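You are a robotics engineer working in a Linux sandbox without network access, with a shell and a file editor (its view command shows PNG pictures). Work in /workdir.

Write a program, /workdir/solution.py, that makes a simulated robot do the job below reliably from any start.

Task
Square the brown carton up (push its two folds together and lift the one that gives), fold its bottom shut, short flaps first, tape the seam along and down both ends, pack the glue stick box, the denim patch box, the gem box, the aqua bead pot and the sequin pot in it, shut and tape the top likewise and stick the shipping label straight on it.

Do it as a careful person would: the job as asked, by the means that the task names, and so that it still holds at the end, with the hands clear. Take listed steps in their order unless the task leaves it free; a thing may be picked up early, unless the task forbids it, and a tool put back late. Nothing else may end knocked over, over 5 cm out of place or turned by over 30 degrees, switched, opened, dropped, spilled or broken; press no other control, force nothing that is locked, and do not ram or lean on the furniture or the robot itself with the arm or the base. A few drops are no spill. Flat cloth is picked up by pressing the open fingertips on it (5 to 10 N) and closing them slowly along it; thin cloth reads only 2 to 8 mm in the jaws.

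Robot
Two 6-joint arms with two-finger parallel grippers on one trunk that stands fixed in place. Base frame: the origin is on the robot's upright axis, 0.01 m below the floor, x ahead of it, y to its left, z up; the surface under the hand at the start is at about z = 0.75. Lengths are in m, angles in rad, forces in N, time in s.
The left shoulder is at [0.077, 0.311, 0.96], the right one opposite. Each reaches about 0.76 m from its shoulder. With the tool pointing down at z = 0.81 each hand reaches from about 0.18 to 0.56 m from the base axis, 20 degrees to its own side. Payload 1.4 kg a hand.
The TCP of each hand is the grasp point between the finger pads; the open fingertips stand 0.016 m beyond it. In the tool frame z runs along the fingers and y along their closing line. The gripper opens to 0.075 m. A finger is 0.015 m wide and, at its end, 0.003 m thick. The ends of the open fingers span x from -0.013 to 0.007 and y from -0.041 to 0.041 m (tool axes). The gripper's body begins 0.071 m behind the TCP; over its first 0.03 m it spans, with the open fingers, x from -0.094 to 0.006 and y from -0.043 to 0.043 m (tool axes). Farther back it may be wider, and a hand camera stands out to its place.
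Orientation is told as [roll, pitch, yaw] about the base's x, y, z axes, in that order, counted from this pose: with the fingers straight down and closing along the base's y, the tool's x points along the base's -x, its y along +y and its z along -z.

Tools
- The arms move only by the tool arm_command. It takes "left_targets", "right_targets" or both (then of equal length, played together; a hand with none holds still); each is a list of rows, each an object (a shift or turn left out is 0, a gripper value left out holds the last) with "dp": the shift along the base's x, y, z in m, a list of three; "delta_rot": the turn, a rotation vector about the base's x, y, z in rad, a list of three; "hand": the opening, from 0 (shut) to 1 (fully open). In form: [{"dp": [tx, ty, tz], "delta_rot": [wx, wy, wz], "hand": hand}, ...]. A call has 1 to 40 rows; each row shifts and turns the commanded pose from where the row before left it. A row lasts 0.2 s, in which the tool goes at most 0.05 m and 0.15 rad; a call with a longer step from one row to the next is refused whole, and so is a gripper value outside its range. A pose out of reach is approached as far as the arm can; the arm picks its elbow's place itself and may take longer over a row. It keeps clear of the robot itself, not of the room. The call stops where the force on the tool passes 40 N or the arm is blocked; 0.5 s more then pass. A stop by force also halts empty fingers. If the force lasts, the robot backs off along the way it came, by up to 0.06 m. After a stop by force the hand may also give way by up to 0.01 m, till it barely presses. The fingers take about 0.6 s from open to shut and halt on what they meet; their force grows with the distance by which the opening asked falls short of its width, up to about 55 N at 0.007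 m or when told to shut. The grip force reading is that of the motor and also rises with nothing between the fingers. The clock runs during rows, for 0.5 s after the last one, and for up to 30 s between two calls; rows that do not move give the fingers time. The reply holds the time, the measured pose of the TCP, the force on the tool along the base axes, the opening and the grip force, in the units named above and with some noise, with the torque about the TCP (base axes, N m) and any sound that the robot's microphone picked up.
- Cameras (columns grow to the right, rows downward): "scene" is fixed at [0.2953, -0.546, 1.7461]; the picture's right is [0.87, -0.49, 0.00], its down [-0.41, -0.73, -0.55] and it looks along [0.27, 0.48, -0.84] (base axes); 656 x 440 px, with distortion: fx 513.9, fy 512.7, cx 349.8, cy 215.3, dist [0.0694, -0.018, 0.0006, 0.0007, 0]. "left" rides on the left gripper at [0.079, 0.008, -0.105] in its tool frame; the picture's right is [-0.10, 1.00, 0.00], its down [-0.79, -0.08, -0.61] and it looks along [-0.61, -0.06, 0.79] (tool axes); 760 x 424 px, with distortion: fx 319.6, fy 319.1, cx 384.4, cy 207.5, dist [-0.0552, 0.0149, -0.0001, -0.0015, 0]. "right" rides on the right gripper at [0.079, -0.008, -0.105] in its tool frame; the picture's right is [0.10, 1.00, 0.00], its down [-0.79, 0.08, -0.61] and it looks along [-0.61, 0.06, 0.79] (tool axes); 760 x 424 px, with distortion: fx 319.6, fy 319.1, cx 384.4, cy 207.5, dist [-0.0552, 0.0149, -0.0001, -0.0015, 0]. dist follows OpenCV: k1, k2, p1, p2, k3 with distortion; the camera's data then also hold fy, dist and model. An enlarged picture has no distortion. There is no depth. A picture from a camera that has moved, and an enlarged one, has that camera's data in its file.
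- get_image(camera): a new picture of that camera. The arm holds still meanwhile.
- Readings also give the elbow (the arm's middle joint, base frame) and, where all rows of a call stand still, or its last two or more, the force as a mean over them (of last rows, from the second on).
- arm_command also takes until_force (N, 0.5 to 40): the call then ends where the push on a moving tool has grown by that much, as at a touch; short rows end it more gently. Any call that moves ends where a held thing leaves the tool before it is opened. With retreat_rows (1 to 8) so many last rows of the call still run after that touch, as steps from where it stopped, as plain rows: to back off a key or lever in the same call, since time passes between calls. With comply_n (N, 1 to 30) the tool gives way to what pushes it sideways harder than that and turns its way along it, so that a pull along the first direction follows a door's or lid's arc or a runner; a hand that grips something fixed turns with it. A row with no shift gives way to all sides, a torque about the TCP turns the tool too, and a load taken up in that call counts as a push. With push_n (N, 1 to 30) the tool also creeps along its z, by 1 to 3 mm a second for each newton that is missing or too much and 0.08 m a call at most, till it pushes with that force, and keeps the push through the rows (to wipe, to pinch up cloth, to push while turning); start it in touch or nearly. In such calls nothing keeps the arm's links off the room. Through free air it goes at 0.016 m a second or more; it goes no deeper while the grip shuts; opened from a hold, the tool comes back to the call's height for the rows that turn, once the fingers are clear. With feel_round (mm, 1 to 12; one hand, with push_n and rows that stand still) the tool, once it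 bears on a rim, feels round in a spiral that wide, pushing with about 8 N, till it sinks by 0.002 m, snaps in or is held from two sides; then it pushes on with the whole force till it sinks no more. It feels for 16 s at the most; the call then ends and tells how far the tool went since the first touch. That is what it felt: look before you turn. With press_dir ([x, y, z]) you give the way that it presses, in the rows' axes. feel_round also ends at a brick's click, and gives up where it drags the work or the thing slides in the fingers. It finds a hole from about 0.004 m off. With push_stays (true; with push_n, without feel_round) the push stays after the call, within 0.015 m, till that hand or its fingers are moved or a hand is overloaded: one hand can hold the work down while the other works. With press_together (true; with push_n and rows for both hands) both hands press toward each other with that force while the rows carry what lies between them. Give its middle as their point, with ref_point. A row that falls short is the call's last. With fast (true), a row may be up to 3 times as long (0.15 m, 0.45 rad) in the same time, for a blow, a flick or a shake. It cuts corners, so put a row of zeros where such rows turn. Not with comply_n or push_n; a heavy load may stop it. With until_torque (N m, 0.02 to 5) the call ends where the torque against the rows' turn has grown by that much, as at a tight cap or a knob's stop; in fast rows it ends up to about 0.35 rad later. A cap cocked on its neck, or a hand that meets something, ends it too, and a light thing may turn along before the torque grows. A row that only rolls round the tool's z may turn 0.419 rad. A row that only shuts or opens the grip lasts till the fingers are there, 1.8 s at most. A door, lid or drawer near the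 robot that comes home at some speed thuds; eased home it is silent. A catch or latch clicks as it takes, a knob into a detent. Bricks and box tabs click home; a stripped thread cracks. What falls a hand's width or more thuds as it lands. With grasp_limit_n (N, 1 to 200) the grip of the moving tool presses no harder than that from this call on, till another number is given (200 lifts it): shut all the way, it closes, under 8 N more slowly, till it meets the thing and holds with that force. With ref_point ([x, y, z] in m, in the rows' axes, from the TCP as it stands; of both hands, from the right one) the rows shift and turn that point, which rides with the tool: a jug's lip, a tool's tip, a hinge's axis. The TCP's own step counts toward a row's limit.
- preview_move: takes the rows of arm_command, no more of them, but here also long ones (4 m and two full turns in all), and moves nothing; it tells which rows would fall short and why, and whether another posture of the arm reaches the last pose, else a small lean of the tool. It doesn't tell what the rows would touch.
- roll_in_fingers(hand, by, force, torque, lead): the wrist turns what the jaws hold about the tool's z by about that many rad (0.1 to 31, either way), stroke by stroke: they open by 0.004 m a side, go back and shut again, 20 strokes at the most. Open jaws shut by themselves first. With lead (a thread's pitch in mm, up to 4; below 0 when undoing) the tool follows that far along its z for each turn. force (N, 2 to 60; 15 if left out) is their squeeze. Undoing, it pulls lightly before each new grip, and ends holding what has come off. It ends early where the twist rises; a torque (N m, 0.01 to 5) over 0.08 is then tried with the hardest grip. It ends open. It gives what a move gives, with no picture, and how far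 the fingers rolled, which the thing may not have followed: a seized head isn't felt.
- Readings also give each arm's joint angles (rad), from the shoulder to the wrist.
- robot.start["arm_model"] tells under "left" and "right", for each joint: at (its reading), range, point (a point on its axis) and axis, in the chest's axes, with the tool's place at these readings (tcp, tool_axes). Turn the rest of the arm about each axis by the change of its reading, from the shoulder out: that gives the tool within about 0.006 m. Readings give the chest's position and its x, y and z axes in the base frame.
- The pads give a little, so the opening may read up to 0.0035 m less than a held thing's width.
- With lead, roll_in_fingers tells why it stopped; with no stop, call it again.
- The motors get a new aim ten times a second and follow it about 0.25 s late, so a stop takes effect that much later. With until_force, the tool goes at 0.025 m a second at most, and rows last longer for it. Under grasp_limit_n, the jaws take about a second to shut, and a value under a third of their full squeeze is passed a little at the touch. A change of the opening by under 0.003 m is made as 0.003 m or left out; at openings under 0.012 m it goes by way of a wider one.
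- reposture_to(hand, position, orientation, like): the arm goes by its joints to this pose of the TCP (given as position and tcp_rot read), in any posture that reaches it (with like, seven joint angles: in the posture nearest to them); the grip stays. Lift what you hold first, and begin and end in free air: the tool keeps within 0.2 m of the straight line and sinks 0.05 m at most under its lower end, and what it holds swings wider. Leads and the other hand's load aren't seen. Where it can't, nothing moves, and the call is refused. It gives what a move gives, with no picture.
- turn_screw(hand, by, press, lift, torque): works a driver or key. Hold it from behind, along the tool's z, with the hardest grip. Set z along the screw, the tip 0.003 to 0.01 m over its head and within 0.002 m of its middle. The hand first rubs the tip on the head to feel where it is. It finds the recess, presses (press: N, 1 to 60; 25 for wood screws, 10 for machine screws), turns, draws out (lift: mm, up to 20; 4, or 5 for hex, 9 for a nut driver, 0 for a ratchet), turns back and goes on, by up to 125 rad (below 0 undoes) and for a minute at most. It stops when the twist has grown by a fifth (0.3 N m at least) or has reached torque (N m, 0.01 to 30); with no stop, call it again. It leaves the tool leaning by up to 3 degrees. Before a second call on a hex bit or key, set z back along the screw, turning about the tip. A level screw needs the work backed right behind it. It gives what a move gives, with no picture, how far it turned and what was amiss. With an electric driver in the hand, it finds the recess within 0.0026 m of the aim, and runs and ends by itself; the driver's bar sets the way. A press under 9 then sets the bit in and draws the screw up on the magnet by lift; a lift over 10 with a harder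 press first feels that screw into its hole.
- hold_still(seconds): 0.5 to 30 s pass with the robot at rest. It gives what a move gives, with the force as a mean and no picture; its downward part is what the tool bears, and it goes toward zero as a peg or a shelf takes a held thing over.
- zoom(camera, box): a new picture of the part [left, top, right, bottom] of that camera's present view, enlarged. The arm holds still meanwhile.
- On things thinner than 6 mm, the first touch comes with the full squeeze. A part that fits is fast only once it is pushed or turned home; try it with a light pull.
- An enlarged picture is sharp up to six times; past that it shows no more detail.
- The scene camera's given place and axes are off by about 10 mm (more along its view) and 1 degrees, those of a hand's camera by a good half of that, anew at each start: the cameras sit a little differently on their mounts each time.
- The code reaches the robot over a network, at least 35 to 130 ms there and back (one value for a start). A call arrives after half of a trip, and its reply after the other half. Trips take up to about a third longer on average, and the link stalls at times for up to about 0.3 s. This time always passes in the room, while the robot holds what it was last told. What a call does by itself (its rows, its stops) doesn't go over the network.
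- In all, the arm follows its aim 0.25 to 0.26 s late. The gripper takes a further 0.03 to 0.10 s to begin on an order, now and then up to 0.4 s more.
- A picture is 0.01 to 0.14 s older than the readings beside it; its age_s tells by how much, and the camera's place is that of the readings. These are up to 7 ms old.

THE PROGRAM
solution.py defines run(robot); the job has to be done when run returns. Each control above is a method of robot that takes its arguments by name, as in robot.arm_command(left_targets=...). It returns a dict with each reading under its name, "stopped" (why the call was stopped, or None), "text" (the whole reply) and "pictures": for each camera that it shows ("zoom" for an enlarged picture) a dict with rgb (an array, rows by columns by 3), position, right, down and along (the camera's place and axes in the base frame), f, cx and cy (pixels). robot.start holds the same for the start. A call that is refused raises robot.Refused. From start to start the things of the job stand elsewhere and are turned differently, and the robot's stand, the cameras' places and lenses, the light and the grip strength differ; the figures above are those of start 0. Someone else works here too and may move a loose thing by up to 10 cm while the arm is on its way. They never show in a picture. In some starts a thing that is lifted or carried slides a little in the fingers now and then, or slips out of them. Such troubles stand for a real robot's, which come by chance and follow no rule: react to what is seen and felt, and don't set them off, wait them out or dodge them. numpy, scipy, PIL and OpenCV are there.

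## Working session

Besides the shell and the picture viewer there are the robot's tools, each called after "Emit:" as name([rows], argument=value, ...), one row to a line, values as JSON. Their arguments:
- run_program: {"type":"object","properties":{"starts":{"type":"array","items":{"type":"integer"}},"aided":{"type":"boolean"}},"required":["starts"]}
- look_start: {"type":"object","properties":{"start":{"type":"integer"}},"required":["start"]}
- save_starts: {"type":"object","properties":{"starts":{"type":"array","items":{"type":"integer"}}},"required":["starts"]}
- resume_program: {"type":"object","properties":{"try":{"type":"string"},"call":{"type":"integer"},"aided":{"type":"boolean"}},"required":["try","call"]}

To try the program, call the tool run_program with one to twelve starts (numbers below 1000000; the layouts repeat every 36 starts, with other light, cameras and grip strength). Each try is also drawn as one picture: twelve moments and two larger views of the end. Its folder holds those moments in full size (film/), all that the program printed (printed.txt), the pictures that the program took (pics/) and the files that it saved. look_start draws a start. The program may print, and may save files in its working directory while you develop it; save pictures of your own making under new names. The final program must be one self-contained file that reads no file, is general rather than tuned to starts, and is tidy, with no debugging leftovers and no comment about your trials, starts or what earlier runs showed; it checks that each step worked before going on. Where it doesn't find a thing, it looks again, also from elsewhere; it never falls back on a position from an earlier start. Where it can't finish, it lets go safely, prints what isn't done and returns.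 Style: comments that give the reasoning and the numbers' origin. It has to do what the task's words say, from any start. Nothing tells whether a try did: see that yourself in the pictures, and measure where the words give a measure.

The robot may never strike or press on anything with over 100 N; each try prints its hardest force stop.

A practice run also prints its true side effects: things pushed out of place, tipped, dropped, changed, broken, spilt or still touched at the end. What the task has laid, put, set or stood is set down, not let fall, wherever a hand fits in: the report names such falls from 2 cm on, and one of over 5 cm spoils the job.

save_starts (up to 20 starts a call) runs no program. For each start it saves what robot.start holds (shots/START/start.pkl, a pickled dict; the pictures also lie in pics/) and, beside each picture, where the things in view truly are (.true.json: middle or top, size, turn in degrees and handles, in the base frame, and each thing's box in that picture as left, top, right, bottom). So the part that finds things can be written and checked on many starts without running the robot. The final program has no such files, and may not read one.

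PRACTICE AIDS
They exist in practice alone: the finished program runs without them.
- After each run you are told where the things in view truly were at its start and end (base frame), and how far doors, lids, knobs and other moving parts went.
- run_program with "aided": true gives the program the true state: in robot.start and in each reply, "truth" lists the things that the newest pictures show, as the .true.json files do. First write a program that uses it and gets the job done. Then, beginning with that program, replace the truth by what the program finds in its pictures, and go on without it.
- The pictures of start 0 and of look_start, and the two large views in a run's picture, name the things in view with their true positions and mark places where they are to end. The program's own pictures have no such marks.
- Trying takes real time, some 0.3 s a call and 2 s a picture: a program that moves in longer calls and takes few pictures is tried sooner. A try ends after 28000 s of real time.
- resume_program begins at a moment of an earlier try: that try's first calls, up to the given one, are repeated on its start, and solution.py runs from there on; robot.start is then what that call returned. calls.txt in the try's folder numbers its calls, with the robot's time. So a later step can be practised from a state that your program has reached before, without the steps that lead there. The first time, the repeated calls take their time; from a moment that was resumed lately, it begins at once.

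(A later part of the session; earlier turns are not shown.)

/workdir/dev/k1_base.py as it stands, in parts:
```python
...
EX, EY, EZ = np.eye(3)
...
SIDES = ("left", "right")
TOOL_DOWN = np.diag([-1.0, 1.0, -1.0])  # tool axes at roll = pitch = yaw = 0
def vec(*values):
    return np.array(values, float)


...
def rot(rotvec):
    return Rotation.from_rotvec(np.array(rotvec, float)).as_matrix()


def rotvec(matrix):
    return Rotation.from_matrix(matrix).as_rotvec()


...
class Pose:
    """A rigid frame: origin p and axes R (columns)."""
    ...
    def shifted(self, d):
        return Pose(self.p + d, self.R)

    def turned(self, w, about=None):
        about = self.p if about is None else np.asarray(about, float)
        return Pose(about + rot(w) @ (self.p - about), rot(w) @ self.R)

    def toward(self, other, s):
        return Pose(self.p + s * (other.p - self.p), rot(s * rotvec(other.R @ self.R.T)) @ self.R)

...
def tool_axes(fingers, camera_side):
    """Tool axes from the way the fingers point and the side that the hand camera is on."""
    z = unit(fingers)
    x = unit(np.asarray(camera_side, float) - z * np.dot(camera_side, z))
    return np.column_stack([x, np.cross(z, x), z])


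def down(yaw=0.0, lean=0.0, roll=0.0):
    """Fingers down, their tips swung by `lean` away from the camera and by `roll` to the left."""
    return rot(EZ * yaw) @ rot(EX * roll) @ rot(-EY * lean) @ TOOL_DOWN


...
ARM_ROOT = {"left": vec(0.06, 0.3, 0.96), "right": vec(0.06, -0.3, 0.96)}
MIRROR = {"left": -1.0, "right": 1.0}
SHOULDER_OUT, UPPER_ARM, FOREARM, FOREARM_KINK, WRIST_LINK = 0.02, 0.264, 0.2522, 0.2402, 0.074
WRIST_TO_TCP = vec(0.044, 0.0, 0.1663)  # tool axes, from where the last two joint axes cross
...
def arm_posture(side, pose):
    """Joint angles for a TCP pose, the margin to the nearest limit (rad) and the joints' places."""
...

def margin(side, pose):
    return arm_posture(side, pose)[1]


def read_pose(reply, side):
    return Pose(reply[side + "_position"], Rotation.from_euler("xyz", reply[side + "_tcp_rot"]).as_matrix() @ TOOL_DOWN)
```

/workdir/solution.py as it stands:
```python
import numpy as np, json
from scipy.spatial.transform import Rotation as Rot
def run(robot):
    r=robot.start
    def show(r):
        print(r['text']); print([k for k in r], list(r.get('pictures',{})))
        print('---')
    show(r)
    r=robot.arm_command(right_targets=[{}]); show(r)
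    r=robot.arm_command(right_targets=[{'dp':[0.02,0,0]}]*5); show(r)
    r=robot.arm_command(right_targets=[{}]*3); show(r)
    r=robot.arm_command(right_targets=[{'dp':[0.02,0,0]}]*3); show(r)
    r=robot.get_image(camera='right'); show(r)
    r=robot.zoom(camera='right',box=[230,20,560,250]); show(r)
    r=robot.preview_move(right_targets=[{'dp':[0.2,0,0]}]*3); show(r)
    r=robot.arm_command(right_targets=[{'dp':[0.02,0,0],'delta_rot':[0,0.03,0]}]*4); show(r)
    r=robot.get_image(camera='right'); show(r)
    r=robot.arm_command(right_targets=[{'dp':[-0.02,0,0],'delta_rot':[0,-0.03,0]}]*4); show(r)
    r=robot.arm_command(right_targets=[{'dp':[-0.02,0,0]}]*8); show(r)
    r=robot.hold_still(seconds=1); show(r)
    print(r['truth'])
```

```bash
cd /workdir; cat > dev/k2_arms.py <<'E'


# ----------------------------------------------------------------------------
# Moving the arms
# ----------------------------------------------------------------------------
ROW_TIME, MAX_ROWS, FULL_OPENING = 0.2, 40, 0.075


class Failed(Exception):
    """A step did not work and could not be put right."""


class Arms:
    """Absolute moves for both hands on top of the robot's relative rows."""

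    def __init__(self, robot):
        self.robot = robot
        self.reply = robot.start
        self.aim = {side: read_pose(self.reply, side) for side in SIDES}

    def pose(self, side):
        return read_pose(self.reply, side)

    def force(self, side):
        return np.array(self.reply.get(side + "_mean force", self.reply[side + "_ft_force"]))

    def opening(self, side):
        return self.reply[side + "_gripper_width"]

    def play(self, paths, widths=None, **options):
        """Run lists of poses, one per row. Returns why the robot stopped, or None."""
        widths = widths or {}
        count = max(len(path) for path in paths.values())
        for first in range(0, count, MAX_ROWS):
            targets = {}
            for side, path in paths.items():
                rows = []
                for i in range(first, min(first + MAX_ROWS, count)):
                    goal, here = path[min(i, len(path) - 1)], self.aim[side]
                    rows.append({"dp": (goal.p - here.p).tolist(), "delta_rot": rotvec(goal.R @ here.R.T).tolist()})
                    if side in widths:
                        rows[-1]["hand"] = float(np.clip(widths[side] / FULL_OPENING, 0, 1))
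                    self.aim[side] = goal
                targets[side + "_targets"] = rows
            self.reply = self.robot.arm_command(**targets, **options)
            for side in paths:
                if self.reply["stopped"] or side + " hand out of reach" in self.reply["text"]:
                    self.aim[side] = self.pose(side)
            if self.reply["stopped"]:
                return self.reply["stopped"]
        return None

    def move(self, goals, widths=None, speed=0.15, **options):
        """Straight moves through one or more waypoints per hand, played together."""
        goals = {side: g if isinstance(g, list) else [g] for side, g in goals.items()}
        paths = {side: [] for side in goals}
        here = {side: self.aim[side] for side in goals}
        step = speed * ROW_TIME
        for i in range(max(map(len, goals.values()))):
            there = {side: g[min(i, len(g) - 1)] for side, g in goals.items()}
            gaps = np.array([here[side].gap(there[side]) for side in goals])
            n = max(1, int(np.ceil((gaps / (step, min(0.14, 5 * step))).max() - 1e-6)))
            for side in goals:
                paths[side] += [here[side].toward(there[side], (k + 1) / n) for k in range(n)]
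            here = there
        return self.play(paths, widths, **options)

    def grip(self, widths, rows=5, **options):
        return self.play({side: [self.aim[side]] * rows for side in widths}, widths, **options)
E
cat > dev/devlib.py <<'E'


# ---- dev harness ----
import pickle, time, json, traceback
np.set_printoptions(precision=3, suppress=True, linewidth=220)
_LOG = open('log.txt', 'w')
def log(*a):
    print(*a, file=_LOG); _LOG.flush()
_SKIP = ('left_', 'right_', 'chest', 't:', 'left joints allow', 'right joints allow', 'taken')
class Spy:
    def __init__(self, robot, n0=0):
        self._r = robot; self.start = robot.start; self.Refused = robot.Refused; self.n = n0
        self.truth = {}; self.arms = None; self.hist = []; self.seen = set(); self.state_fn = None; self.states = {}
        self._note(robot.start)
    def _note(self, r):
        self.seen = set()
        for t in r.get('truth') or []:
            self.truth[t['name']] = t; self.seen.add(t['name'])
    def carton(self):
        T = self.truth
        if 'brown carton' not in T: return ''
        c = T['brown carton']
        s = f"C{c['centre']} y{c['yaw']:.0f} t{c['tilt']}"
        for k in sorted(self.seen):
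            if 'now' in T[k]: s += ' ' + ''.join(w[0] for w in k.split()[2:4]) + f"={T[k]['now']:.0f}"
        return s
    def __getattr__(self, name):
        f = getattr(self._r, name)
        def g(**k):
            if self.state_fn: self.states[self.n] = self.state_fn()
            r = f(**k); self.n += 1; self._note(r)
            rec = {a: b for a, b in r.items() if a != 'pictures'}; rec['n'] = self.n; rec['call'] = name
            if self.arms: rec['aim'] = {s: (p.p, p.R) for s, p in self.arms.aim.items()}
            self.hist.append(rec)
            s = f"#{self.n} {name[:4]}"
            if name in ('get_image', 'zoom'): s += ' ' + k['camera'] + ' ' + self.carton()
            if 'left_position' in r:
                s += f" t={r['t']}"
                for side in SIDES:
                    if side + '_targets' in k or k.get('hand') == side or name == 'hold_still':
                        P = read_pose(r, side)
                        s += f" | {side[0].upper()}{P.p}"
                        if self.arms:
                            A = self.arms.aim[side]
                            s += f" e{np.round((P.p - A.p) * 1000).astype(int)} r{np.round(rotvec(P.R @ A.R.T) / DEG).astype(int)}"
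                        s += f" F{np.round(r.get(side + '_mean force', r[side + '_ft_force'])).astype(int)} w{r[side + '_gripper_width'] * 1000:.1f}"
            ex = [l for l in r['text'].split('\n') if not l.startswith(_SKIP) and 'times; it has' not in l]
            if ex: s += '  !! ' + ' / '.join(ex)
            log(s)
            return r
        return g
    def save(self):
        if self.state_fn: self.states[self.n] = self.state_fn()
        pickle.dump(self.hist, open('hist.pkl', 'wb')); pickle.dump(self.states, open('states.pkl', 'wb'))

def peek(robot, at, size=0.3):
    """zoom the scene camera on a place"""
    c = SCENE0 or robot.start['pictures']['scene']
    d = np.asarray(at) - c['position']; z = d @ c['along']
    u, v = c['cx'] + c['f'] * (d @ c['right']) / z, c['cy'] + c['f'] * (d @ c['down']) / z
    h = c['f'] * size / z
    return robot.zoom(camera='scene', box=[int(max(0, u - h)), int(max(0, v - h * .67)), int(min(656, u + h)), int(min(440, v + h * .67))])

def run(robot):
    t0 = time.time()
    spy = Spy(robot, RESUME_N)
    arms = Arms(spy) if 'left_position' in spy.start else None
    if RESUME:
        h = pickle.loads(RESUME)
        spy.start = {**h['reply'], **spy.start}
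        spy.truth = {**h['truth'], **spy.truth}
        arms = Arms(spy)
        arms.aim = {s: Pose(*a) for s, a in h['aim'].items()}
        spy.saved = h.get('state')
    spy.arms = arms
    try:
        experiment(spy, arms)
    except Exception:
        log(traceback.format_exc()); print(traceback.format_exc()[-600:])
    spy.save()
    log('real time', round(time.time() - t0))
E
cat > dev/build.py <<'E'
import sys,glob,pickle,json,os
exp=sys.argv[1]
src=''.join(open(f).read() for f in sorted(glob.glob('/workdir/dev/k[0-9]*.py')))
res=None;n=0;sc=None
if len(sys.argv)>2:
    d=glob.glob(f'/workdir/runs/{int(sys.argv[2]):03d}_*')[0]; n=int(sys.argv[3])
    H=[h for h in pickle.load(open(d+'/hist.pkl','rb')) if h['n']<=n]
    truth={}
    for h in H:
        for t in h.get('truth') or []: truth[t['name']]=t
    rep=[h for h in H if 'left_position' in h][-1]
    st=pickle.load(open(d+'/states.pkl','rb')).get(n)
    res=pickle.dumps({'aim':H[-1]['aim'],'reply':rep,'truth':truth,'state':st})
    s=int(os.path.basename(d).split('start')[1].split('_')[0])
    f=d+'/pics/000_scene.json'
    sc=json.load(open(f if os.path.exists(f) else f'/workdir/shots/{s}/pics/000_scene.json'))
    print('resume',os.path.basename(d),n)
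src+=f"\nRESUME={res!r}\nRESUME_N={n}\nSCENE0={sc!r}\n"+open('/workdir/dev/devlib.py').read()+'\n'+''.join(open('/workdir/dev/'+e).read() for e in exp.split(','))
open('/workdir/solution.py','w').write(src)
compile(src,'solution.py','exec')
E
cat > dev/mont.py <<'E'
import sys,glob
from PIL import Image,ImageDraw
# usage: mont.py run [pattern|n,n,..] [cols] [width]
d=glob.glob(f'/workdir/runs/{int(sys.argv[1]):03d}_*')[0]
pat=sys.argv[2] if len(sys.argv)>2 else ''
cols=int(sys.argv[3]) if len(sys.argv)>3 else 3
w=int(sys.argv[4]) if len(sys.argv)>4 else 520
fs=sorted(glob.glob(d+'/pics/*.png'),key=lambda f:(int(f.split('/')[-1].split('_')[0]),f))
num=lambda f:int(f.split('/')[-1].split('_')[0])
if pat and pat[0].isdigit():
    if '-' in pat:
        a,b=map(int,pat.split('-')); fs=[f for f in fs if a<=num(f)<=b]
    else: fs=[f for f in fs if num(f) in list(map(int,pat.split(',')))]
else: fs=[f for f in fs if pat in f.split('/')[-1] and num(f)>0]
h=int(w*0.67)
W=Image.new('RGB',(w*cols,h*((len(fs)+cols-1)//cols)))
for i,f in enumerate(fs):
    im=Image.open(f).convert('RGB'); im=im.resize((w,int(im.height*w/im.width)),Image.LANCZOS)
    ImageDraw.Draw(im).text((3,3),f.split('/')[-1][:-4],fill=(255,0,0))
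    W.paste(im,(w*(i%cols),h*(i//cols)))
W.save('/workdir/dev/m.png')
E
cat > dev/e1.py <<'E'
def experiment(robot, A):
    R='right'
    def look(at,cam_dir,dist,up):
        pass
    A.move({R:Pose((0.45,-0.47,0.90),down(0,0.3))})
    A.move({R:Pose((0.55,-0.51,0.85),down(0,0.0))})
    robot.get_image(camera=R)
    A.move({R:Pose((0.62,-0.53,0.85),down(0,0.35))})
    robot.get_image(camera=R)
    A.move({R:Pose((0.60,-0.50,0.85),down(-1.4,0,0)).turned(-EY*0.45)})
    robot.get_image(camera=R)
    robot.zoom(camera=R,box=[230,100,530,270])
    A.move({R:Pose((0.63,-0.52,0.85),down(-1.9,0,0)).turned(-EY*0.45)})
    robot.get_image(camera=R)
    robot.zoom(camera=R,box=[230,100,530,270])
    A.move({R:[Pose((0.60,-0.55,0.87),down(0,0.45)),Pose((0.59,-0.55,0.85),down(1.2,0,0)).turned(-EY*0.45)]})
    robot.get_image(camera=R)
    A.move({R:[Pose((0.4,-0.4,0.93),down(0,0.0))]})
    # look at the other gripper
    A.move({R:Pose((0.40,-0.03,0.90),down(0,0)),'left':Pose((0.42,0.17,0.93),tool_axes((0.3,-1,0),(0,0,1)).copy()).turned(-EX*0.4)})
    robot.get_image(camera='left')
    peek(robot,(0.42,-0.03,0.96),0.17)
    A.move({R:Pose((0.40,-0.03,0.90),down(-1.27,0))})
    robot.get_image(camera='left')
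    A.grip({R:0})
    robot.get_image(camera='left')
    peek(robot,(0.42,-0.03,0.96),0.17)
    A.move({'left':Pose((0.3,0.4,0.95),down())})
    A.move({R:Pose((0.36,-0.35,0.80),down(0,0))})
    A.move({R:Pose((0.36,-0.35,0.74),down(0,0))},speed=0.02,until_force=8)
    A.grip({R:0})
    A.grip({R:0})
    A.move({R:A.aim[R].shifted(EZ*0.04)})
    A.grip({R:0})
    for z in np.arange(0.785,0.73,-0.005):
        A.move({R:Pose((0.36,-0.35,z),down(0,0))})
    A.move({R:Pose((0.36,-0.35,0.80),down(0,0))})
    A.grip({R:0})
E
python3 dev/build.py e1.py
```

```text
(no output)
```

Emit:
run_program(starts=[0], aided=true)

```text
start 0: the program ran to its end; ended at 40 s after 43 calls; force stops 0; side effects: none; picture: runs/006_start0/film.png
truly, at the start (base frame, m): brown carton middle [0.478, -0.066, 0.751], turned -73.0 degrees; glue stick box middle [0.406, 0.19, 0.77], turned 91.0 degrees; brown carton inside top [0.435, -0.079, 0.838], turned -73.0 degrees; denim patch box middle [0.486, 0.192, 0.769], turned 91.0 degrees; gem box middle [0.568, 0.193, 0.771], turned 91.0 degrees; aqua bead pot middle [0.647, 0.149, 0.777], turned 91.0 degrees; sequin pot middle [0.645, 0.239, 0.777], turned 91.0 degrees; shipping label middle [0.696, -0.415, 0.825], turned -90.0 degrees; red tape gun middle [0.478, -0.47, 0.779], turned -10.0 degrees; brown carton right bottom flap middle [0.453, -0.288, 0.754], turned to -0.0 degrees (shut 90.0, open 0.0); brown carton back bottom flap middle [0.439, -0.256, 0.761], turned to 0.0 degrees (shut 90.0, open 0.0); brown carton back wall middle [0.528, -0.228, 0.761], turned to 178.0 degrees (shut 90.0, open 0.0); brown carton front bottom flap middle [0.388, -0.094, 0.751], turned to 0.0 degrees (shut 90.0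, open 0.0)
truly, at the end (base frame, m): brown carton middle [0.478, -0.066, 0.751], turned -73.0 degrees; glue stick box middle [0.406, 0.19, 0.77], turned 91.0 degrees; brown carton inside top [0.435, -0.079, 0.838], turned -73.0 degrees; denim patch box middle [0.486, 0.192, 0.769], turned 91.0 degrees; gem box middle [0.568, 0.193, 0.771], turned 91.0 degrees; aqua bead pot middle [0.647, 0.149, 0.777], turned 91.0 degrees; sequin pot middle [0.645, 0.239, 0.777], turned 91.0 degrees; shipping label middle [0.696, -0.415, 0.825], turned -90.0 degrees; red tape gun middle [0.478, -0.47, 0.779], turned -10.0 degrees; yellow backdrop cloth middle [0.656, -0.814, 0.776], its own corners [[0.603, -0.704, 0.751], [0.663, -0.77, 0.751], [0.712, -0.873, 0.778], [0.701, -0.764, 0.767]], 18% lying open; order board middle [0.526, 0.192, 0.754], turned 91.0 degrees; brown carton right bottom flap middle [0.453, -0.288, 0.754], turned to -0.0 degrees (shut 90.0, open 0.0); brown carton back bottom flap middle [0.439, -0.256, 0.761], turned to 0.0 degrees (shut 90.0, open 0.0); denim board middle [0.529, -0.413, 0.492], turned -95.0 degrees; label feeder middle [0.722, -0.415, 0.787], turned -90.0 degrees; brown carton right wall middle [0.539, -0.262, 0.754], turned to 2.0 degrees (shut 90.0, open 0.0)
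truly, parts that move: brown carton right bottom flap turns from 90 (shut) to 0 (open) degrees: -0 at the start, -0 to -0 on the way, -0 at the end; brown carton back bottom flap turns from 90 (shut) to 0 (open) degrees: 0 at the start, 0 to 0 on the way, 0 at the end; brown carton back wall turns from 90 (shut) to 0 (open) degrees: 178 at the start, 178 to 178 on the way, 178 at the end; brown carton front bottom flap turns from 90 (shut) to 0 (open) degrees: 0 at the start, 0 to 0 on the way, 0 at the end; brown carton back top flap turns from 90 (shut) to 0 (open) degrees: 0 at the start, 0 to 0 on the way, 0 at the end; brown carton right wall turns from 90 (shut) to 0 (open) degrees: 2 at the start, 2 to 2 on the way, 2 at the end; brown carton right top flap turns from 90 (shut) to 0 (open) degrees: -0 at the start, -0 to -0 on the way, -0 at the end
```

```bash
cd /workdir; ls runs/006*; cut -c1-260 runs/006*/log.txt; python3 dev/mont.py 6 '' 3 660
```

```text
calls.txt
film
film.png
hist.pkl
log.txt
pics
printed.txt
solution.py
states.pkl
#1 arm_ t=2.0 | R[ 0.438 -0.471  0.902] e[-12  -1   2] r[-1  2  0] F[-8  3 -2] w75.0
#2 arm_ t=3.2 | R[ 0.525 -0.501  0.871] e[-25   9  21] r[ 0 -9  1] F[-5  1  1] w75.0  !! right hand out of reach, approached as far as the arm can: row 3 (row 3: joint 4 at its end (1 is at the shoulder); short by 0.01 m and 0.035 rad)
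#3 get_ right C[0.478, -0.066, 0.751] y-73 t0 bb=0 bt=0 bw=178 rb=-0 rt=-0 rw=2
#4 arm_ t=4.0 | R[ 0.517 -0.499  0.874] e[-103   31   24] r[ 0 13  1] F[-3  1  1] w75.0  !! right hand out of reach, approached as far as the arm can: row 1 (row 1: joint 4 at its end (1 is at the shoulder); short by 0.024 m and 0.052 rad)
#5 get_ right C[0.478, -0.066, 0.751] y-73 t0 bb=0 bt=0 bw=178 rb=-0 rt=-0 rw=2
#6 arm_ t=4.9 | R[ 0.518 -0.497  0.872] e[-82   3  22] r[-22  15  75] F[-4  1  2] w75.0  !! right hand out of reach, approached as far as the arm can: row 1 (row 1: joint 4 at its end (1 is at the shoulder); short by 0.006 m and 0.07 rad)
#7 get_ right C[0.478, -0.066, 0.751] y-73 t0 bb=0 bt=0 bw=178 rb=-0 rt=-0 rw=2
#8 zoom right C[0.478, -0.066, 0.751] y-73 t0 bb=0 bt=0 bw=178 rb=-0 rt=-0 rw=2
#9 arm_ t=5.7 | R[ 0.518 -0.497  0.872] e[-112   23   22] r[-30  13 101] F[-2  1  3] w75.0  !! right hand out of reach, approached as far as the arm can: row 1 (row 1: the arm can't take that pose from this posture; short by 0.008 m and 0.122 rad)
#10 get_ right C[0.478, -0.066, 0.751] y-73 t0 bb=0 bt=0 bw=178 rb=-0 rt=-0 rw=2
#11 zoom right C[0.478, -0.066, 0.751] y-73 t0 bb=0 bt=0 bw=178 rb=-0 rt=-0 rw=2
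#12 arm_ t=6.6 | R[ 0.519 -0.498  0.873] e[-71  52  23] r[ 21  16 -70] F[-3  1  2] w75.0  !! right hand out of reach, approached as far as the arm can: row 1 (row 1: the arm can't take that pose from this posture; short by 0.02 m and 0.07 rad)
#13 get_ right C[0.478, -0.066, 0.751] y-73 t0 bb=0 bt=0 bw=178 rb=-0 rt=-0 rw=2
#14 arm_ t=8.4 | R[ 0.404 -0.399  0.916] e[  4   1 -14] r[2 0 0] F[ 7 -3  2] w75.0
#15 arm_ t=9.4 | L[0.271 0.449 0.995] e[-149  279   65] r[ 91 -74 -67] F[-7 -3 -5] w75.0 | R[ 0.401 -0.359  0.911] e[   1 -329   11] r[2 1 1] F[ 9 -2  1] w75.0  !! left hand out of reach, approached as far as the arm can: row 2 (row 2: joint 4 at its end (1 is
#16 get_ left C[0.478, -0.066, 0.751] y-73 t0 bb=0 bt=0 bw=178 fb=0 rb=-0 rt=-0 rw=2
#17 zoom scene C[0.478, -0.066, 0.751] y-73 t0 bb=0 bt=0 bw=178 fb=0 rb=-0 rt=-0 rw=2
#18 arm_ t=12.1 | R[ 0.403 -0.356  0.913] e[   3 -326   13] r[1 1 2] F[ 9 -1  1] w75.0
#19 get_ left C[0.478, -0.066, 0.751] y-73 t0 bb=0 bt=0 bw=178 fb=0 rb=-0 rt=-0 rw=2
#20 arm_ t=14.1 | R[ 0.404 -0.356  0.912] e[   4 -326   12] r[1 0 0] F[ 8 -2  1] w0.0
#21 get_ left C[0.478, -0.066, 0.751] y-73 t0 bb=0 bt=0 bw=178 fb=0 rb=-0 rt=-0 rw=2
#22 zoom scene C[0.478, -0.066, 0.751] y-73 t0 bb=0 bt=0 bw=178 fb=0 rb=-0 rt=-0 rw=2
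#23 arm_ t=15.4 | L[0.299 0.392 0.952] e[-1 -8  2] r[-3  2  0] F[6 2 2] w75.0
#24 arm_ t=18.3 | R[ 0.366 -0.682  0.824] e[   6 -332   24] r[-1 -1 -3] F[-10   9  -1] w0.0
#25 arm_ t=21.9 | R[ 0.365 -0.684  0.773] e[   6 -334   33] r[-1 -1 -1] F[-1  1  3] w0.0
#26 arm_ t=23.4 | R[ 0.366 -0.685  0.773] e[   6 -335   33] r[-1 -1 -1] F[0 0 3] w0.0
#27 arm_ t=25.0 | R[ 0.366 -0.685  0.773] e[   6 -335   33] r[-1 -1 -1] F[0 0 3] w0.0
#28 arm_ t=26.1 | R[ 0.358 -0.675  0.782] e[  -2 -326    2] r[ 1  1 -1] F[-2  4 -3] w0.0
#29 arm_ t=27.6 | R[ 0.358 -0.675  0.783] e[  -2 -325    3] r[ 1  1 -1] F[-3  4 -3] w0.0
#30 arm_ t=28.4 | R[ 0.358 -0.676  0.788] e[  -2 -326    3] r[ 1  1 -1] F[-3  4 -3] w0.0
#31 arm_ t=29.1 | R[ 0.358 -0.675  0.788] e[  -2 -326    8] r[ 1  1 -1] F[-3  3 -2] w0.0
#32 arm_ t=29.9 | R[ 0.358 -0.676  0.788] e[  -2 -326   13] r[ 1  1 -1] F[-2  2 -1] w0.0
#33 arm_ t=30.7 | R[ 0.36  -0.678  0.787] e[   0 -328   17] r[ 1  1 -1] F[-1  0  0] w0.0
#34 arm_ t=31.5 | R[ 0.362 -0.681  0.787] e[   2 -331   22] r[ 0  0 -1] F[ 5 -5  2] w0.0
#35 arm_ t=32.2 | R[ 0.364 -0.682  0.785] e[   4 -332   25] r[ 0  0 -1] F[ 2 -2  2] w0.0
#36 arm_ t=33.0 | R[ 0.366 -0.684  0.785] e[   6 -334   30] r[-1 -1 -1] F[ 1 -2  3] w0.0
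#37 arm_ t=33.8 | R[ 0.366 -0.684  0.782] e[   6 -334   32] r[-1 -1 -1] F[ 1 -2  3] w0.0
#38 arm_ t=34.5 | R[ 0.367 -0.686  0.78 ] e[   7 -336   35] r[-1 -1 -1] F[0 0 3] w0.0
#39 arm_ t=35.3 | R[ 0.367 -0.685  0.773] e[   7 -336   33] r[-1 -1 -1] F[0 0 3] w0.0
#40 arm_ t=36.1 | R[ 0.367 -0.685  0.771] e[   7 -335   36] r[-1 -1 -1] F[ 2 -3  6] w0.0
#41 arm_ t=36.8 | R[ 0.366 -0.685  0.77 ] e[   6 -336   40] r[-1 -1 -1] F[-2  3  6] w0.0
#42 arm_ t=38.0 | R[ 0.361 -0.678  0.799] e[   1 -328   -1] r[ 1  1 -1] F[ 0  0 -3] w0.0
#43 arm_ t=39.5 | R[ 0.358 -0.675  0.8  ] e[  -2 -325    0] r[ 2  1 -1] F[-1  1 -4] w0.0
real time 31
```

View /workdir/dev/m.png

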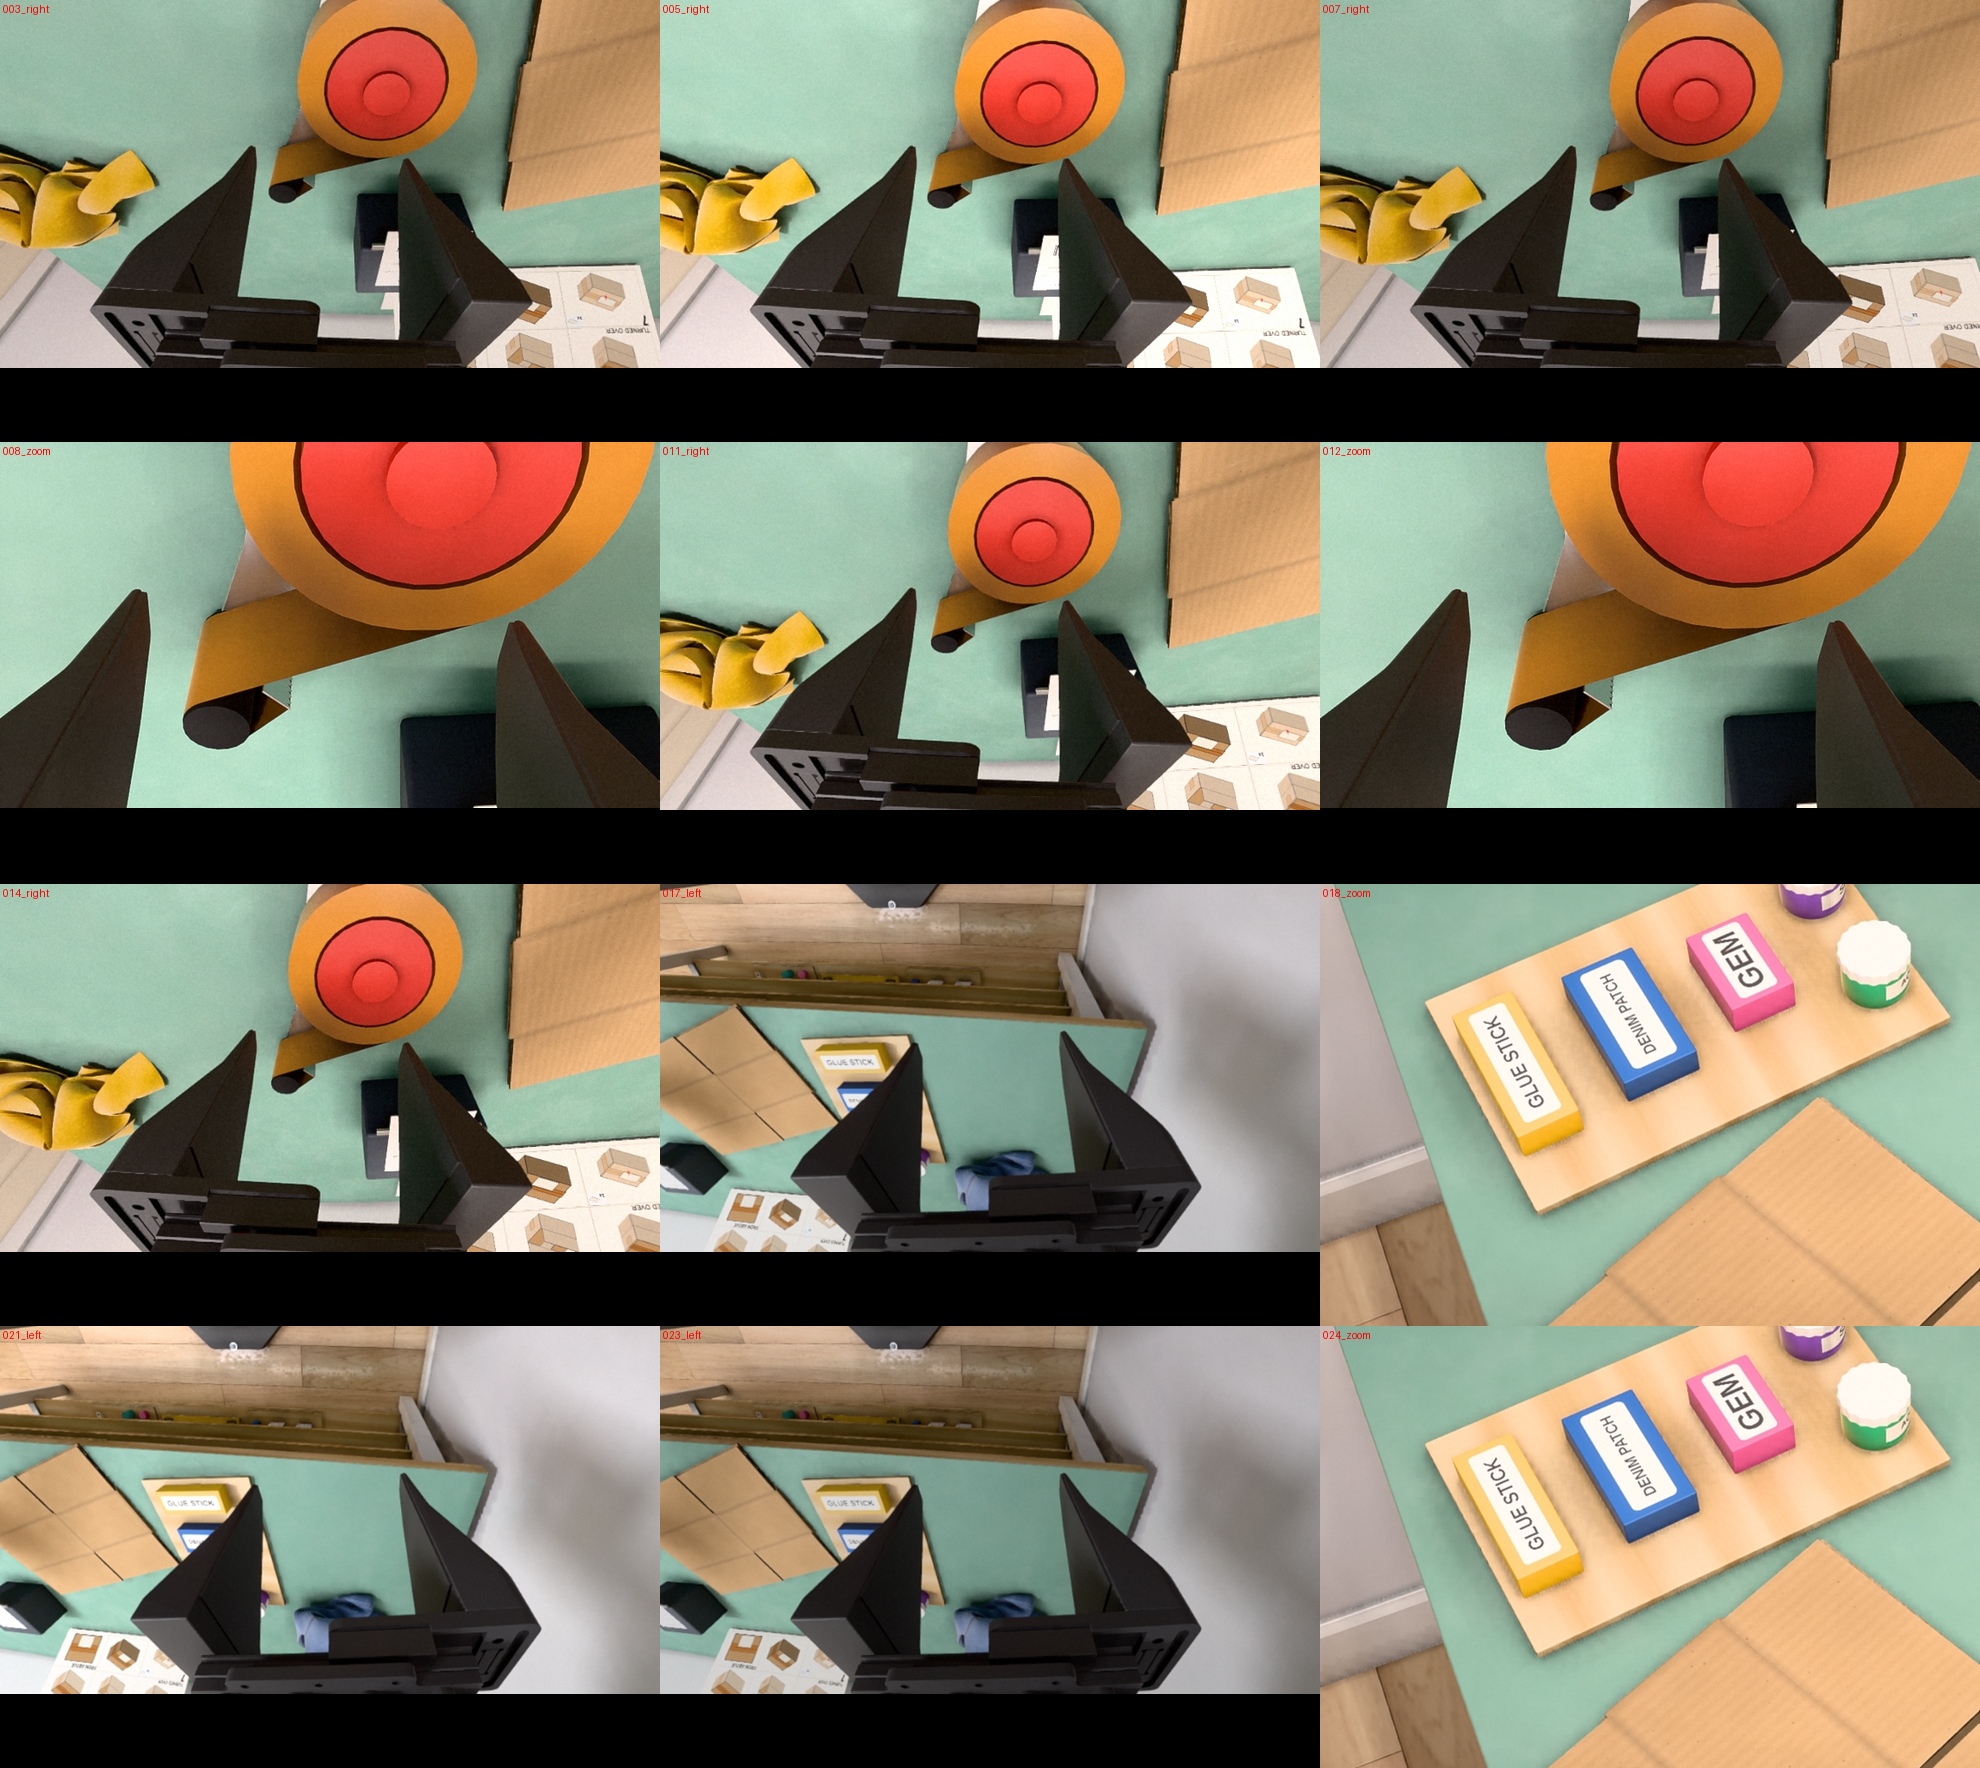

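```bash
cd /workdir; python3 - <<'E'
s=open('dev/k1_base.py').read()
s=s.replace('''def margin(side, pose):''','''def tool_pose(side, q):
    """The TCP pose for six joint angles."""
    mirror = MIRROR[side]
    turn = rot(EZ * mirror * q[0])
    pitches = np.array([q[1], q[1] + q[2] - FOREARM_KINK, q[1] + q[2] + q[3]])
    lengths = vec(UPPER_ARM, FOREARM, WRIST_LINK)
    wrist = ARM_ROOT[side] + turn @ vec(SHOULDER_OUT + lengths @ np.sin(pitches), 0, lengths @ np.cos(pitches))
    R = (turn @ rot(EY * (pitches[2] - np.pi)) @ rot(EX * mirror * (np.pi / 2 - q[4]))
         @ rot(-EZ * mirror * q[5]) @ TOOL_DOWN)
    return Pose(wrist + R @ WRIST_TO_TCP, R)


def margin(side, pose):''')
open('dev/k1_base.py','w').write(s)
E
cat > dev/t1.py <<'E'
import sys; sys.path.insert(0,'dev')
from k1_base import *
rng=np.random.default_rng(0)
for side in SIDES:
    e=0
    for i in range(200):
        q=rng.uniform([-1,0,0.5,-1,0.3,-2],[1,1,1.8,1.2,2.8,2])
        e=max(e,np.abs(arm_posture(side,tool_pose(side,q))[0]-q).max())
    print(e)
E
python3 dev/t1.py
cat > dev/e1.py <<'E'
def experiment(robot, A):
    rng=np.random.default_rng(1)
    def ok(side,a,b):
        return all(margin(side,a.toward(b,s))>0.03 for s in np.linspace(0.1,1,12))
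    A.move({'right':Pose((0.2,-0.25,0.95),down(0,0.0))})
    g=robot.truth.get('red tape gun')
    if g:
        peek(robot,g['centre'],0.25)
        peek(robot,np.array(g['centre'])+[0.1,-0.03,0],0.12)
    for i in range(70):
        G={}
        small = i%3==2
        for side in SIDES:
            while True:
                if small: P=A.aim[side].shifted(rng.normal(0,0.012,3)).turned(rng.normal(0,0.04,3))
                else: P=Pose((rng.uniform(0.28,0.68),-MIRROR[side]*rng.uniform(0.12,0.42),rng.uniform(0.89,1.02)),down(rng.uniform(-0.7,0.7),rng.uniform(0,1.2),rng.uniform(-0.5,0.5)))
                if ok(side,A.aim[side],P): break
            G[side]=P
        A.move(G,speed=[0.2,0.1][i%2])
        if i%4==0: A.grip({'left':0.075,'right':0.075},rows=2)
        if i%3==0:
            robot.get_image(camera='left');robot.get_image(camera='right')
E
python3 dev/build.py e1.py
```

```text
6.28318530717959
6.661338147750939e-15
```

Emit:
run_program(starts=[10,35], aided=true)

```text
start 10: the program ran to its end; ended at 175 s after 139 calls; force stops 0; side effects: none; picture: runs/007_start10/film.png
truly, at the start (base frame, m): brown carton middle [0.385, -0.013, 0.74], turned -93.0 degrees; glue stick box middle [0.489, 0.232, 0.758], turned -95.0 degrees; brown carton inside top [0.34, -0.01, 0.827], turned -93.0 degrees; denim patch box middle [0.41, 0.239, 0.757], turned -95.0 degrees; gem box middle [0.328, 0.246, 0.759], turned -95.0 degrees; aqua bead pot middle [0.254, 0.298, 0.765], turned -95.0 degrees; sequin pot middle [0.246, 0.208, 0.765], turned -95.0 degrees; shipping label middle [0.551, -0.361, 0.813], turned -94.0 degrees; order board middle [0.37, 0.243, 0.742], turned -95.0 degrees; red tape gun middle [0.339, -0.469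, 0.767], turned -6.0 degrees; brown carton right bottom flap middle [0.283, -0.212, 0.743], turned to -0.0 degrees (shut 90.0, open 0.0); brown carton left bottom flap middle [0.297, 0.028, 0.747], turned to 0.0 degrees (shut 90.0, open 0.0); brown carton right wall middle [0.373, -0.217, 0.743], turned to 2.0 degrees (shut 90.0, open 0.0); brown carton left wall middle [0.387, 0.023, 0.747], turned to 2.0 degrees (shut 90.0, open 0.0); brown carton back bottom flap middle [0.281, -0.177, 0.75], turned to 0.0 degrees (shut 90.0, open 0.0); brown carton back wall middle [0.375, -0.182, 0.75], turned to 178.0 degrees (shut 90.0, open 0.0)
truly, at the end (base frame, m): glue stick box middle [0.489, 0.232, 0.758], turned -95.0 degrees; brown carton inside top [0.34, -0.01, 0.827], turned -93.0 degrees; denim patch box middle [0.41, 0.239, 0.757], turned -95.0 degrees; gem box middle [0.328, 0.246, 0.759], turned -95.0 degrees; aqua bead pot middle [0.254, 0.298, 0.765], turned -95.0 degrees; sequin pot middle [0.246, 0.208, 0.765], turned -95.0 degrees; shipping label middle [0.551, -0.361, 0.813], turned -94.0 degrees; label feeder middle [0.577, -0.363, 0.776], turned -94.0 degrees; brown carton back top flap middle [0.469, -0.187, 0.75], turned to 0.0 degrees (shut 90.0, open 0.0); brown carton back wall middle [0.375, -0.182, 0.75], turned to 178.0 degrees (shut 90.0, open 0.0); red tape gun middle [0.339, -0.469, 0.767], turned -6.0 degrees; brown carton back bottom flap middle [0.281, -0.177, 0.75], turned to 0.0 degrees (shut 90.0, open 0.0); order board middle [0.37, 0.243, 0.742], turned -95.0 degrees; brown carton front top flap middle [0.478, -0.018, 0.74], turned to 0.0 degrees (shut 90.0, open 0.0); brown carton left top flap middle [0.476, 0.017, 0.747],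 turned to 0.0 degrees (shut 90.0, open 0.0); denim shorts middle [0.574, 0.481, 0.772], its own corners (two of the hem, then the upper outer ends) [[0.561, 0.436, 0.74], [0.692, 0.439, 0.74], [0.695, 0.543, 0.744], [0.548, 0.576, 0.74]], the middle of its top edge [0.65, 0.498, 0.74], 18% lying open
truly, parts that move: brown carton right bottom flap turns from 90 (shut) to 0 (open) degrees: -0 at the start, -0 to -0 on the way, -0 at the end; brown carton left bottom flap turns from 90 (shut) to 0 (open) degrees: 0 at the start, 0 to 0 on the way, 0 at the end; brown carton right wall turns from 90 (shut) to 0 (open) degrees: 2 at the start, 2 to 2 on the way, 2 at the end; brown carton left wall turns from 90 (shut) to 0 (open) degrees: 2 at the start, 2 to 2 on the way, 2 at the end; brown carton back bottom flap turns from 90 (shut) to 0 (open) degrees: 0 at the start, 0 to 0 on the way, 0 at the end; brown carton back wall turns from 90 (shut) to 0 (open) degrees: 178 at the start, 178 to 178 on the way, 178 at the end; brown carton back top flap turns from 90 (shut) to 0 (open) degrees: 0 at the start, 0 to 0 on the way, 0 at the end; brown carton right top flap turns from 90 (shut) to 0 (open) degrees: -0 at the start, -0 to -0 on the way, -0 at the end

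start 35: the program ran to its end; ended at 171 s after 139 calls; force stops 0; side effects: none; picture: runs/007_start35/film.png
truly, at the start (base frame, m): brown carton middle [0.388, -0.038, 0.749], turned -109.0 degrees; glue stick box middle [0.493, 0.216, 0.767], turned -91.0 degrees; brown carton inside top [0.346, -0.023, 0.836], turned -109.0 degrees; denim patch box middle [0.413, 0.218, 0.766], turned -91.0 degrees; gem box middle [0.331, 0.22, 0.768], turned -91.0 degrees; aqua bead pot middle [0.254, 0.267, 0.774], turned -91.0 degrees; sequin pot middle [0.252, 0.177, 0.774], turned -91.0 degrees; shipping label middle [0.566, -0.362, 0.822], turned -99.0 degrees; red tape gun middle [0.341, -0.428, 0.776], turned -4.0 degrees; order board middle [0.373, 0.219, 0.751], turned -91.0 degrees; brown carton left bottom flap middle [0.315, 0.025, 0.756], turned to 0.0 degrees (shut 90.0, open 0.0); brown carton right wall middle [0.32, -0.231, 0.752], turned to 2.0 degrees (shut 90.0, open 0.0); brown carton right top flap middle [0.405, -0.261, 0.752], turned to -0.0 degrees (shut 90.0, open 0.0); brown carton front bottom flap middle [0.3, -0.006, 0.749], turned to 0.0 degrees (shut 90.0, open 0.0); brown carton back wall middle [0.332, -0.198, 0.759], turned to 178.0 degrees (shut 90.0, open 0.0); brown carton right bottom flap middle [0.235, -0.201, 0.752], turned to -0.0 degrees (shut 90.0, open 0.0)
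truly, at the end (base frame, m): brown carton middle [0.388, -0.038, 0.749], turned -109.0 degrees; glue stick box middle [0.493, 0.216, 0.767], turned -91.0 degrees; brown carton inside top [0.346, -0.023, 0.836], turned -109.0 degrees; denim patch box middle [0.413, 0.218, 0.766], turned -91.0 degrees; gem box middle [0.331, 0.22, 0.768], turned -91.0 degrees; aqua bead pot middle [0.254, 0.267, 0.774], turned -91.0 degrees; sequin pot middle [0.252, 0.177, 0.774], turned -91.0 degrees; shipping label middle [0.566, -0.362, 0.822], turned -99.0 degrees; brown carton back top flap middle [0.42, -0.229, 0.759], turned to 0.0 degrees (shut 90.0, open 0.0); brown carton right top flap middle [0.405, -0.261, 0.752], turned to -0.0 degrees (shut 90.0, open 0.0); label feeder middle [0.592, -0.366, 0.785], turned -99.0 degrees; red tape gun middle [0.341, -0.428, 0.776], turned -4.0 degrees; brown carton back wall middle [0.332, -0.198, 0.759], turned to 178.0 degrees (shut 90.0, open 0.0); brown carton front top flap middle [0.477, -0.069, 0.749], turned to 0.0 degrees (shut 90.0, open 0.0); order board middle [0.373, 0.219, 0.751], turned -91.0 degrees; brown carton back bottom flap middle [0.243, -0.167, 0.759], turned to 0.0 degrees (shut 90.0, open 0.0)
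truly, parts that move: brown carton left bottom flap turns from 90 (shut) to 0 (open) degrees: 0 at the start, 0 to 0 on the way, 0 at the end; brown carton right wall turns from 90 (shut) to 0 (open) degrees: 2 at the start, 2 to 2 on the way, 2 at the end; brown carton right top flap turns from 90 (shut) to 0 (open) degrees: -0 at the start, -0 to -0 on the way, -0 at the end; brown carton front bottom flap turns from 90 (shut) to 0 (open) degrees: 0 at the start, 0 to 0 on the way, 0 at the end; brown carton back wall turns from 90 (shut) to 0 (open) degrees: 178 at the start, 178 to 178 on the way, 178 at the end; brown carton right bottom flap turns from 90 (shut) to 0 (open) degrees: -0 at the start, -0 to -0 on the way, -0 at the end; brown carton back bottom flap turns from 90 (shut) to 0 (open) degrees: 0 at the start, 0 to 0 on the way, 0 at the end; brown carton back top flap turns from 90 (shut) to 0 (open) degrees: 0 at the start, 0 to 0 on the way, 0 at the end
```

```bash
cd /workdir; ls runs; grep -E '!!|real' runs/00[78]*/log.txt | cut -c1-400; python3 - <<'E'
from PIL import Image
import glob
fs=sorted(glob.glob('runs/00[78]*/pics/*zoom.png'))
W=Image.new('RGB',(656*2,444*2))
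for i,f in enumerate(fs): W.paste(Image.open(f),(656*(i%2),444*(i//2)))
W.save('dev/m.png')
E
```

```text
002_start1
004_start6
005_start0
006_start0
007_start10
007_start35
runs/007_start10/log.txt:real time 127
runs/007_start35/log.txt:real time 127
```

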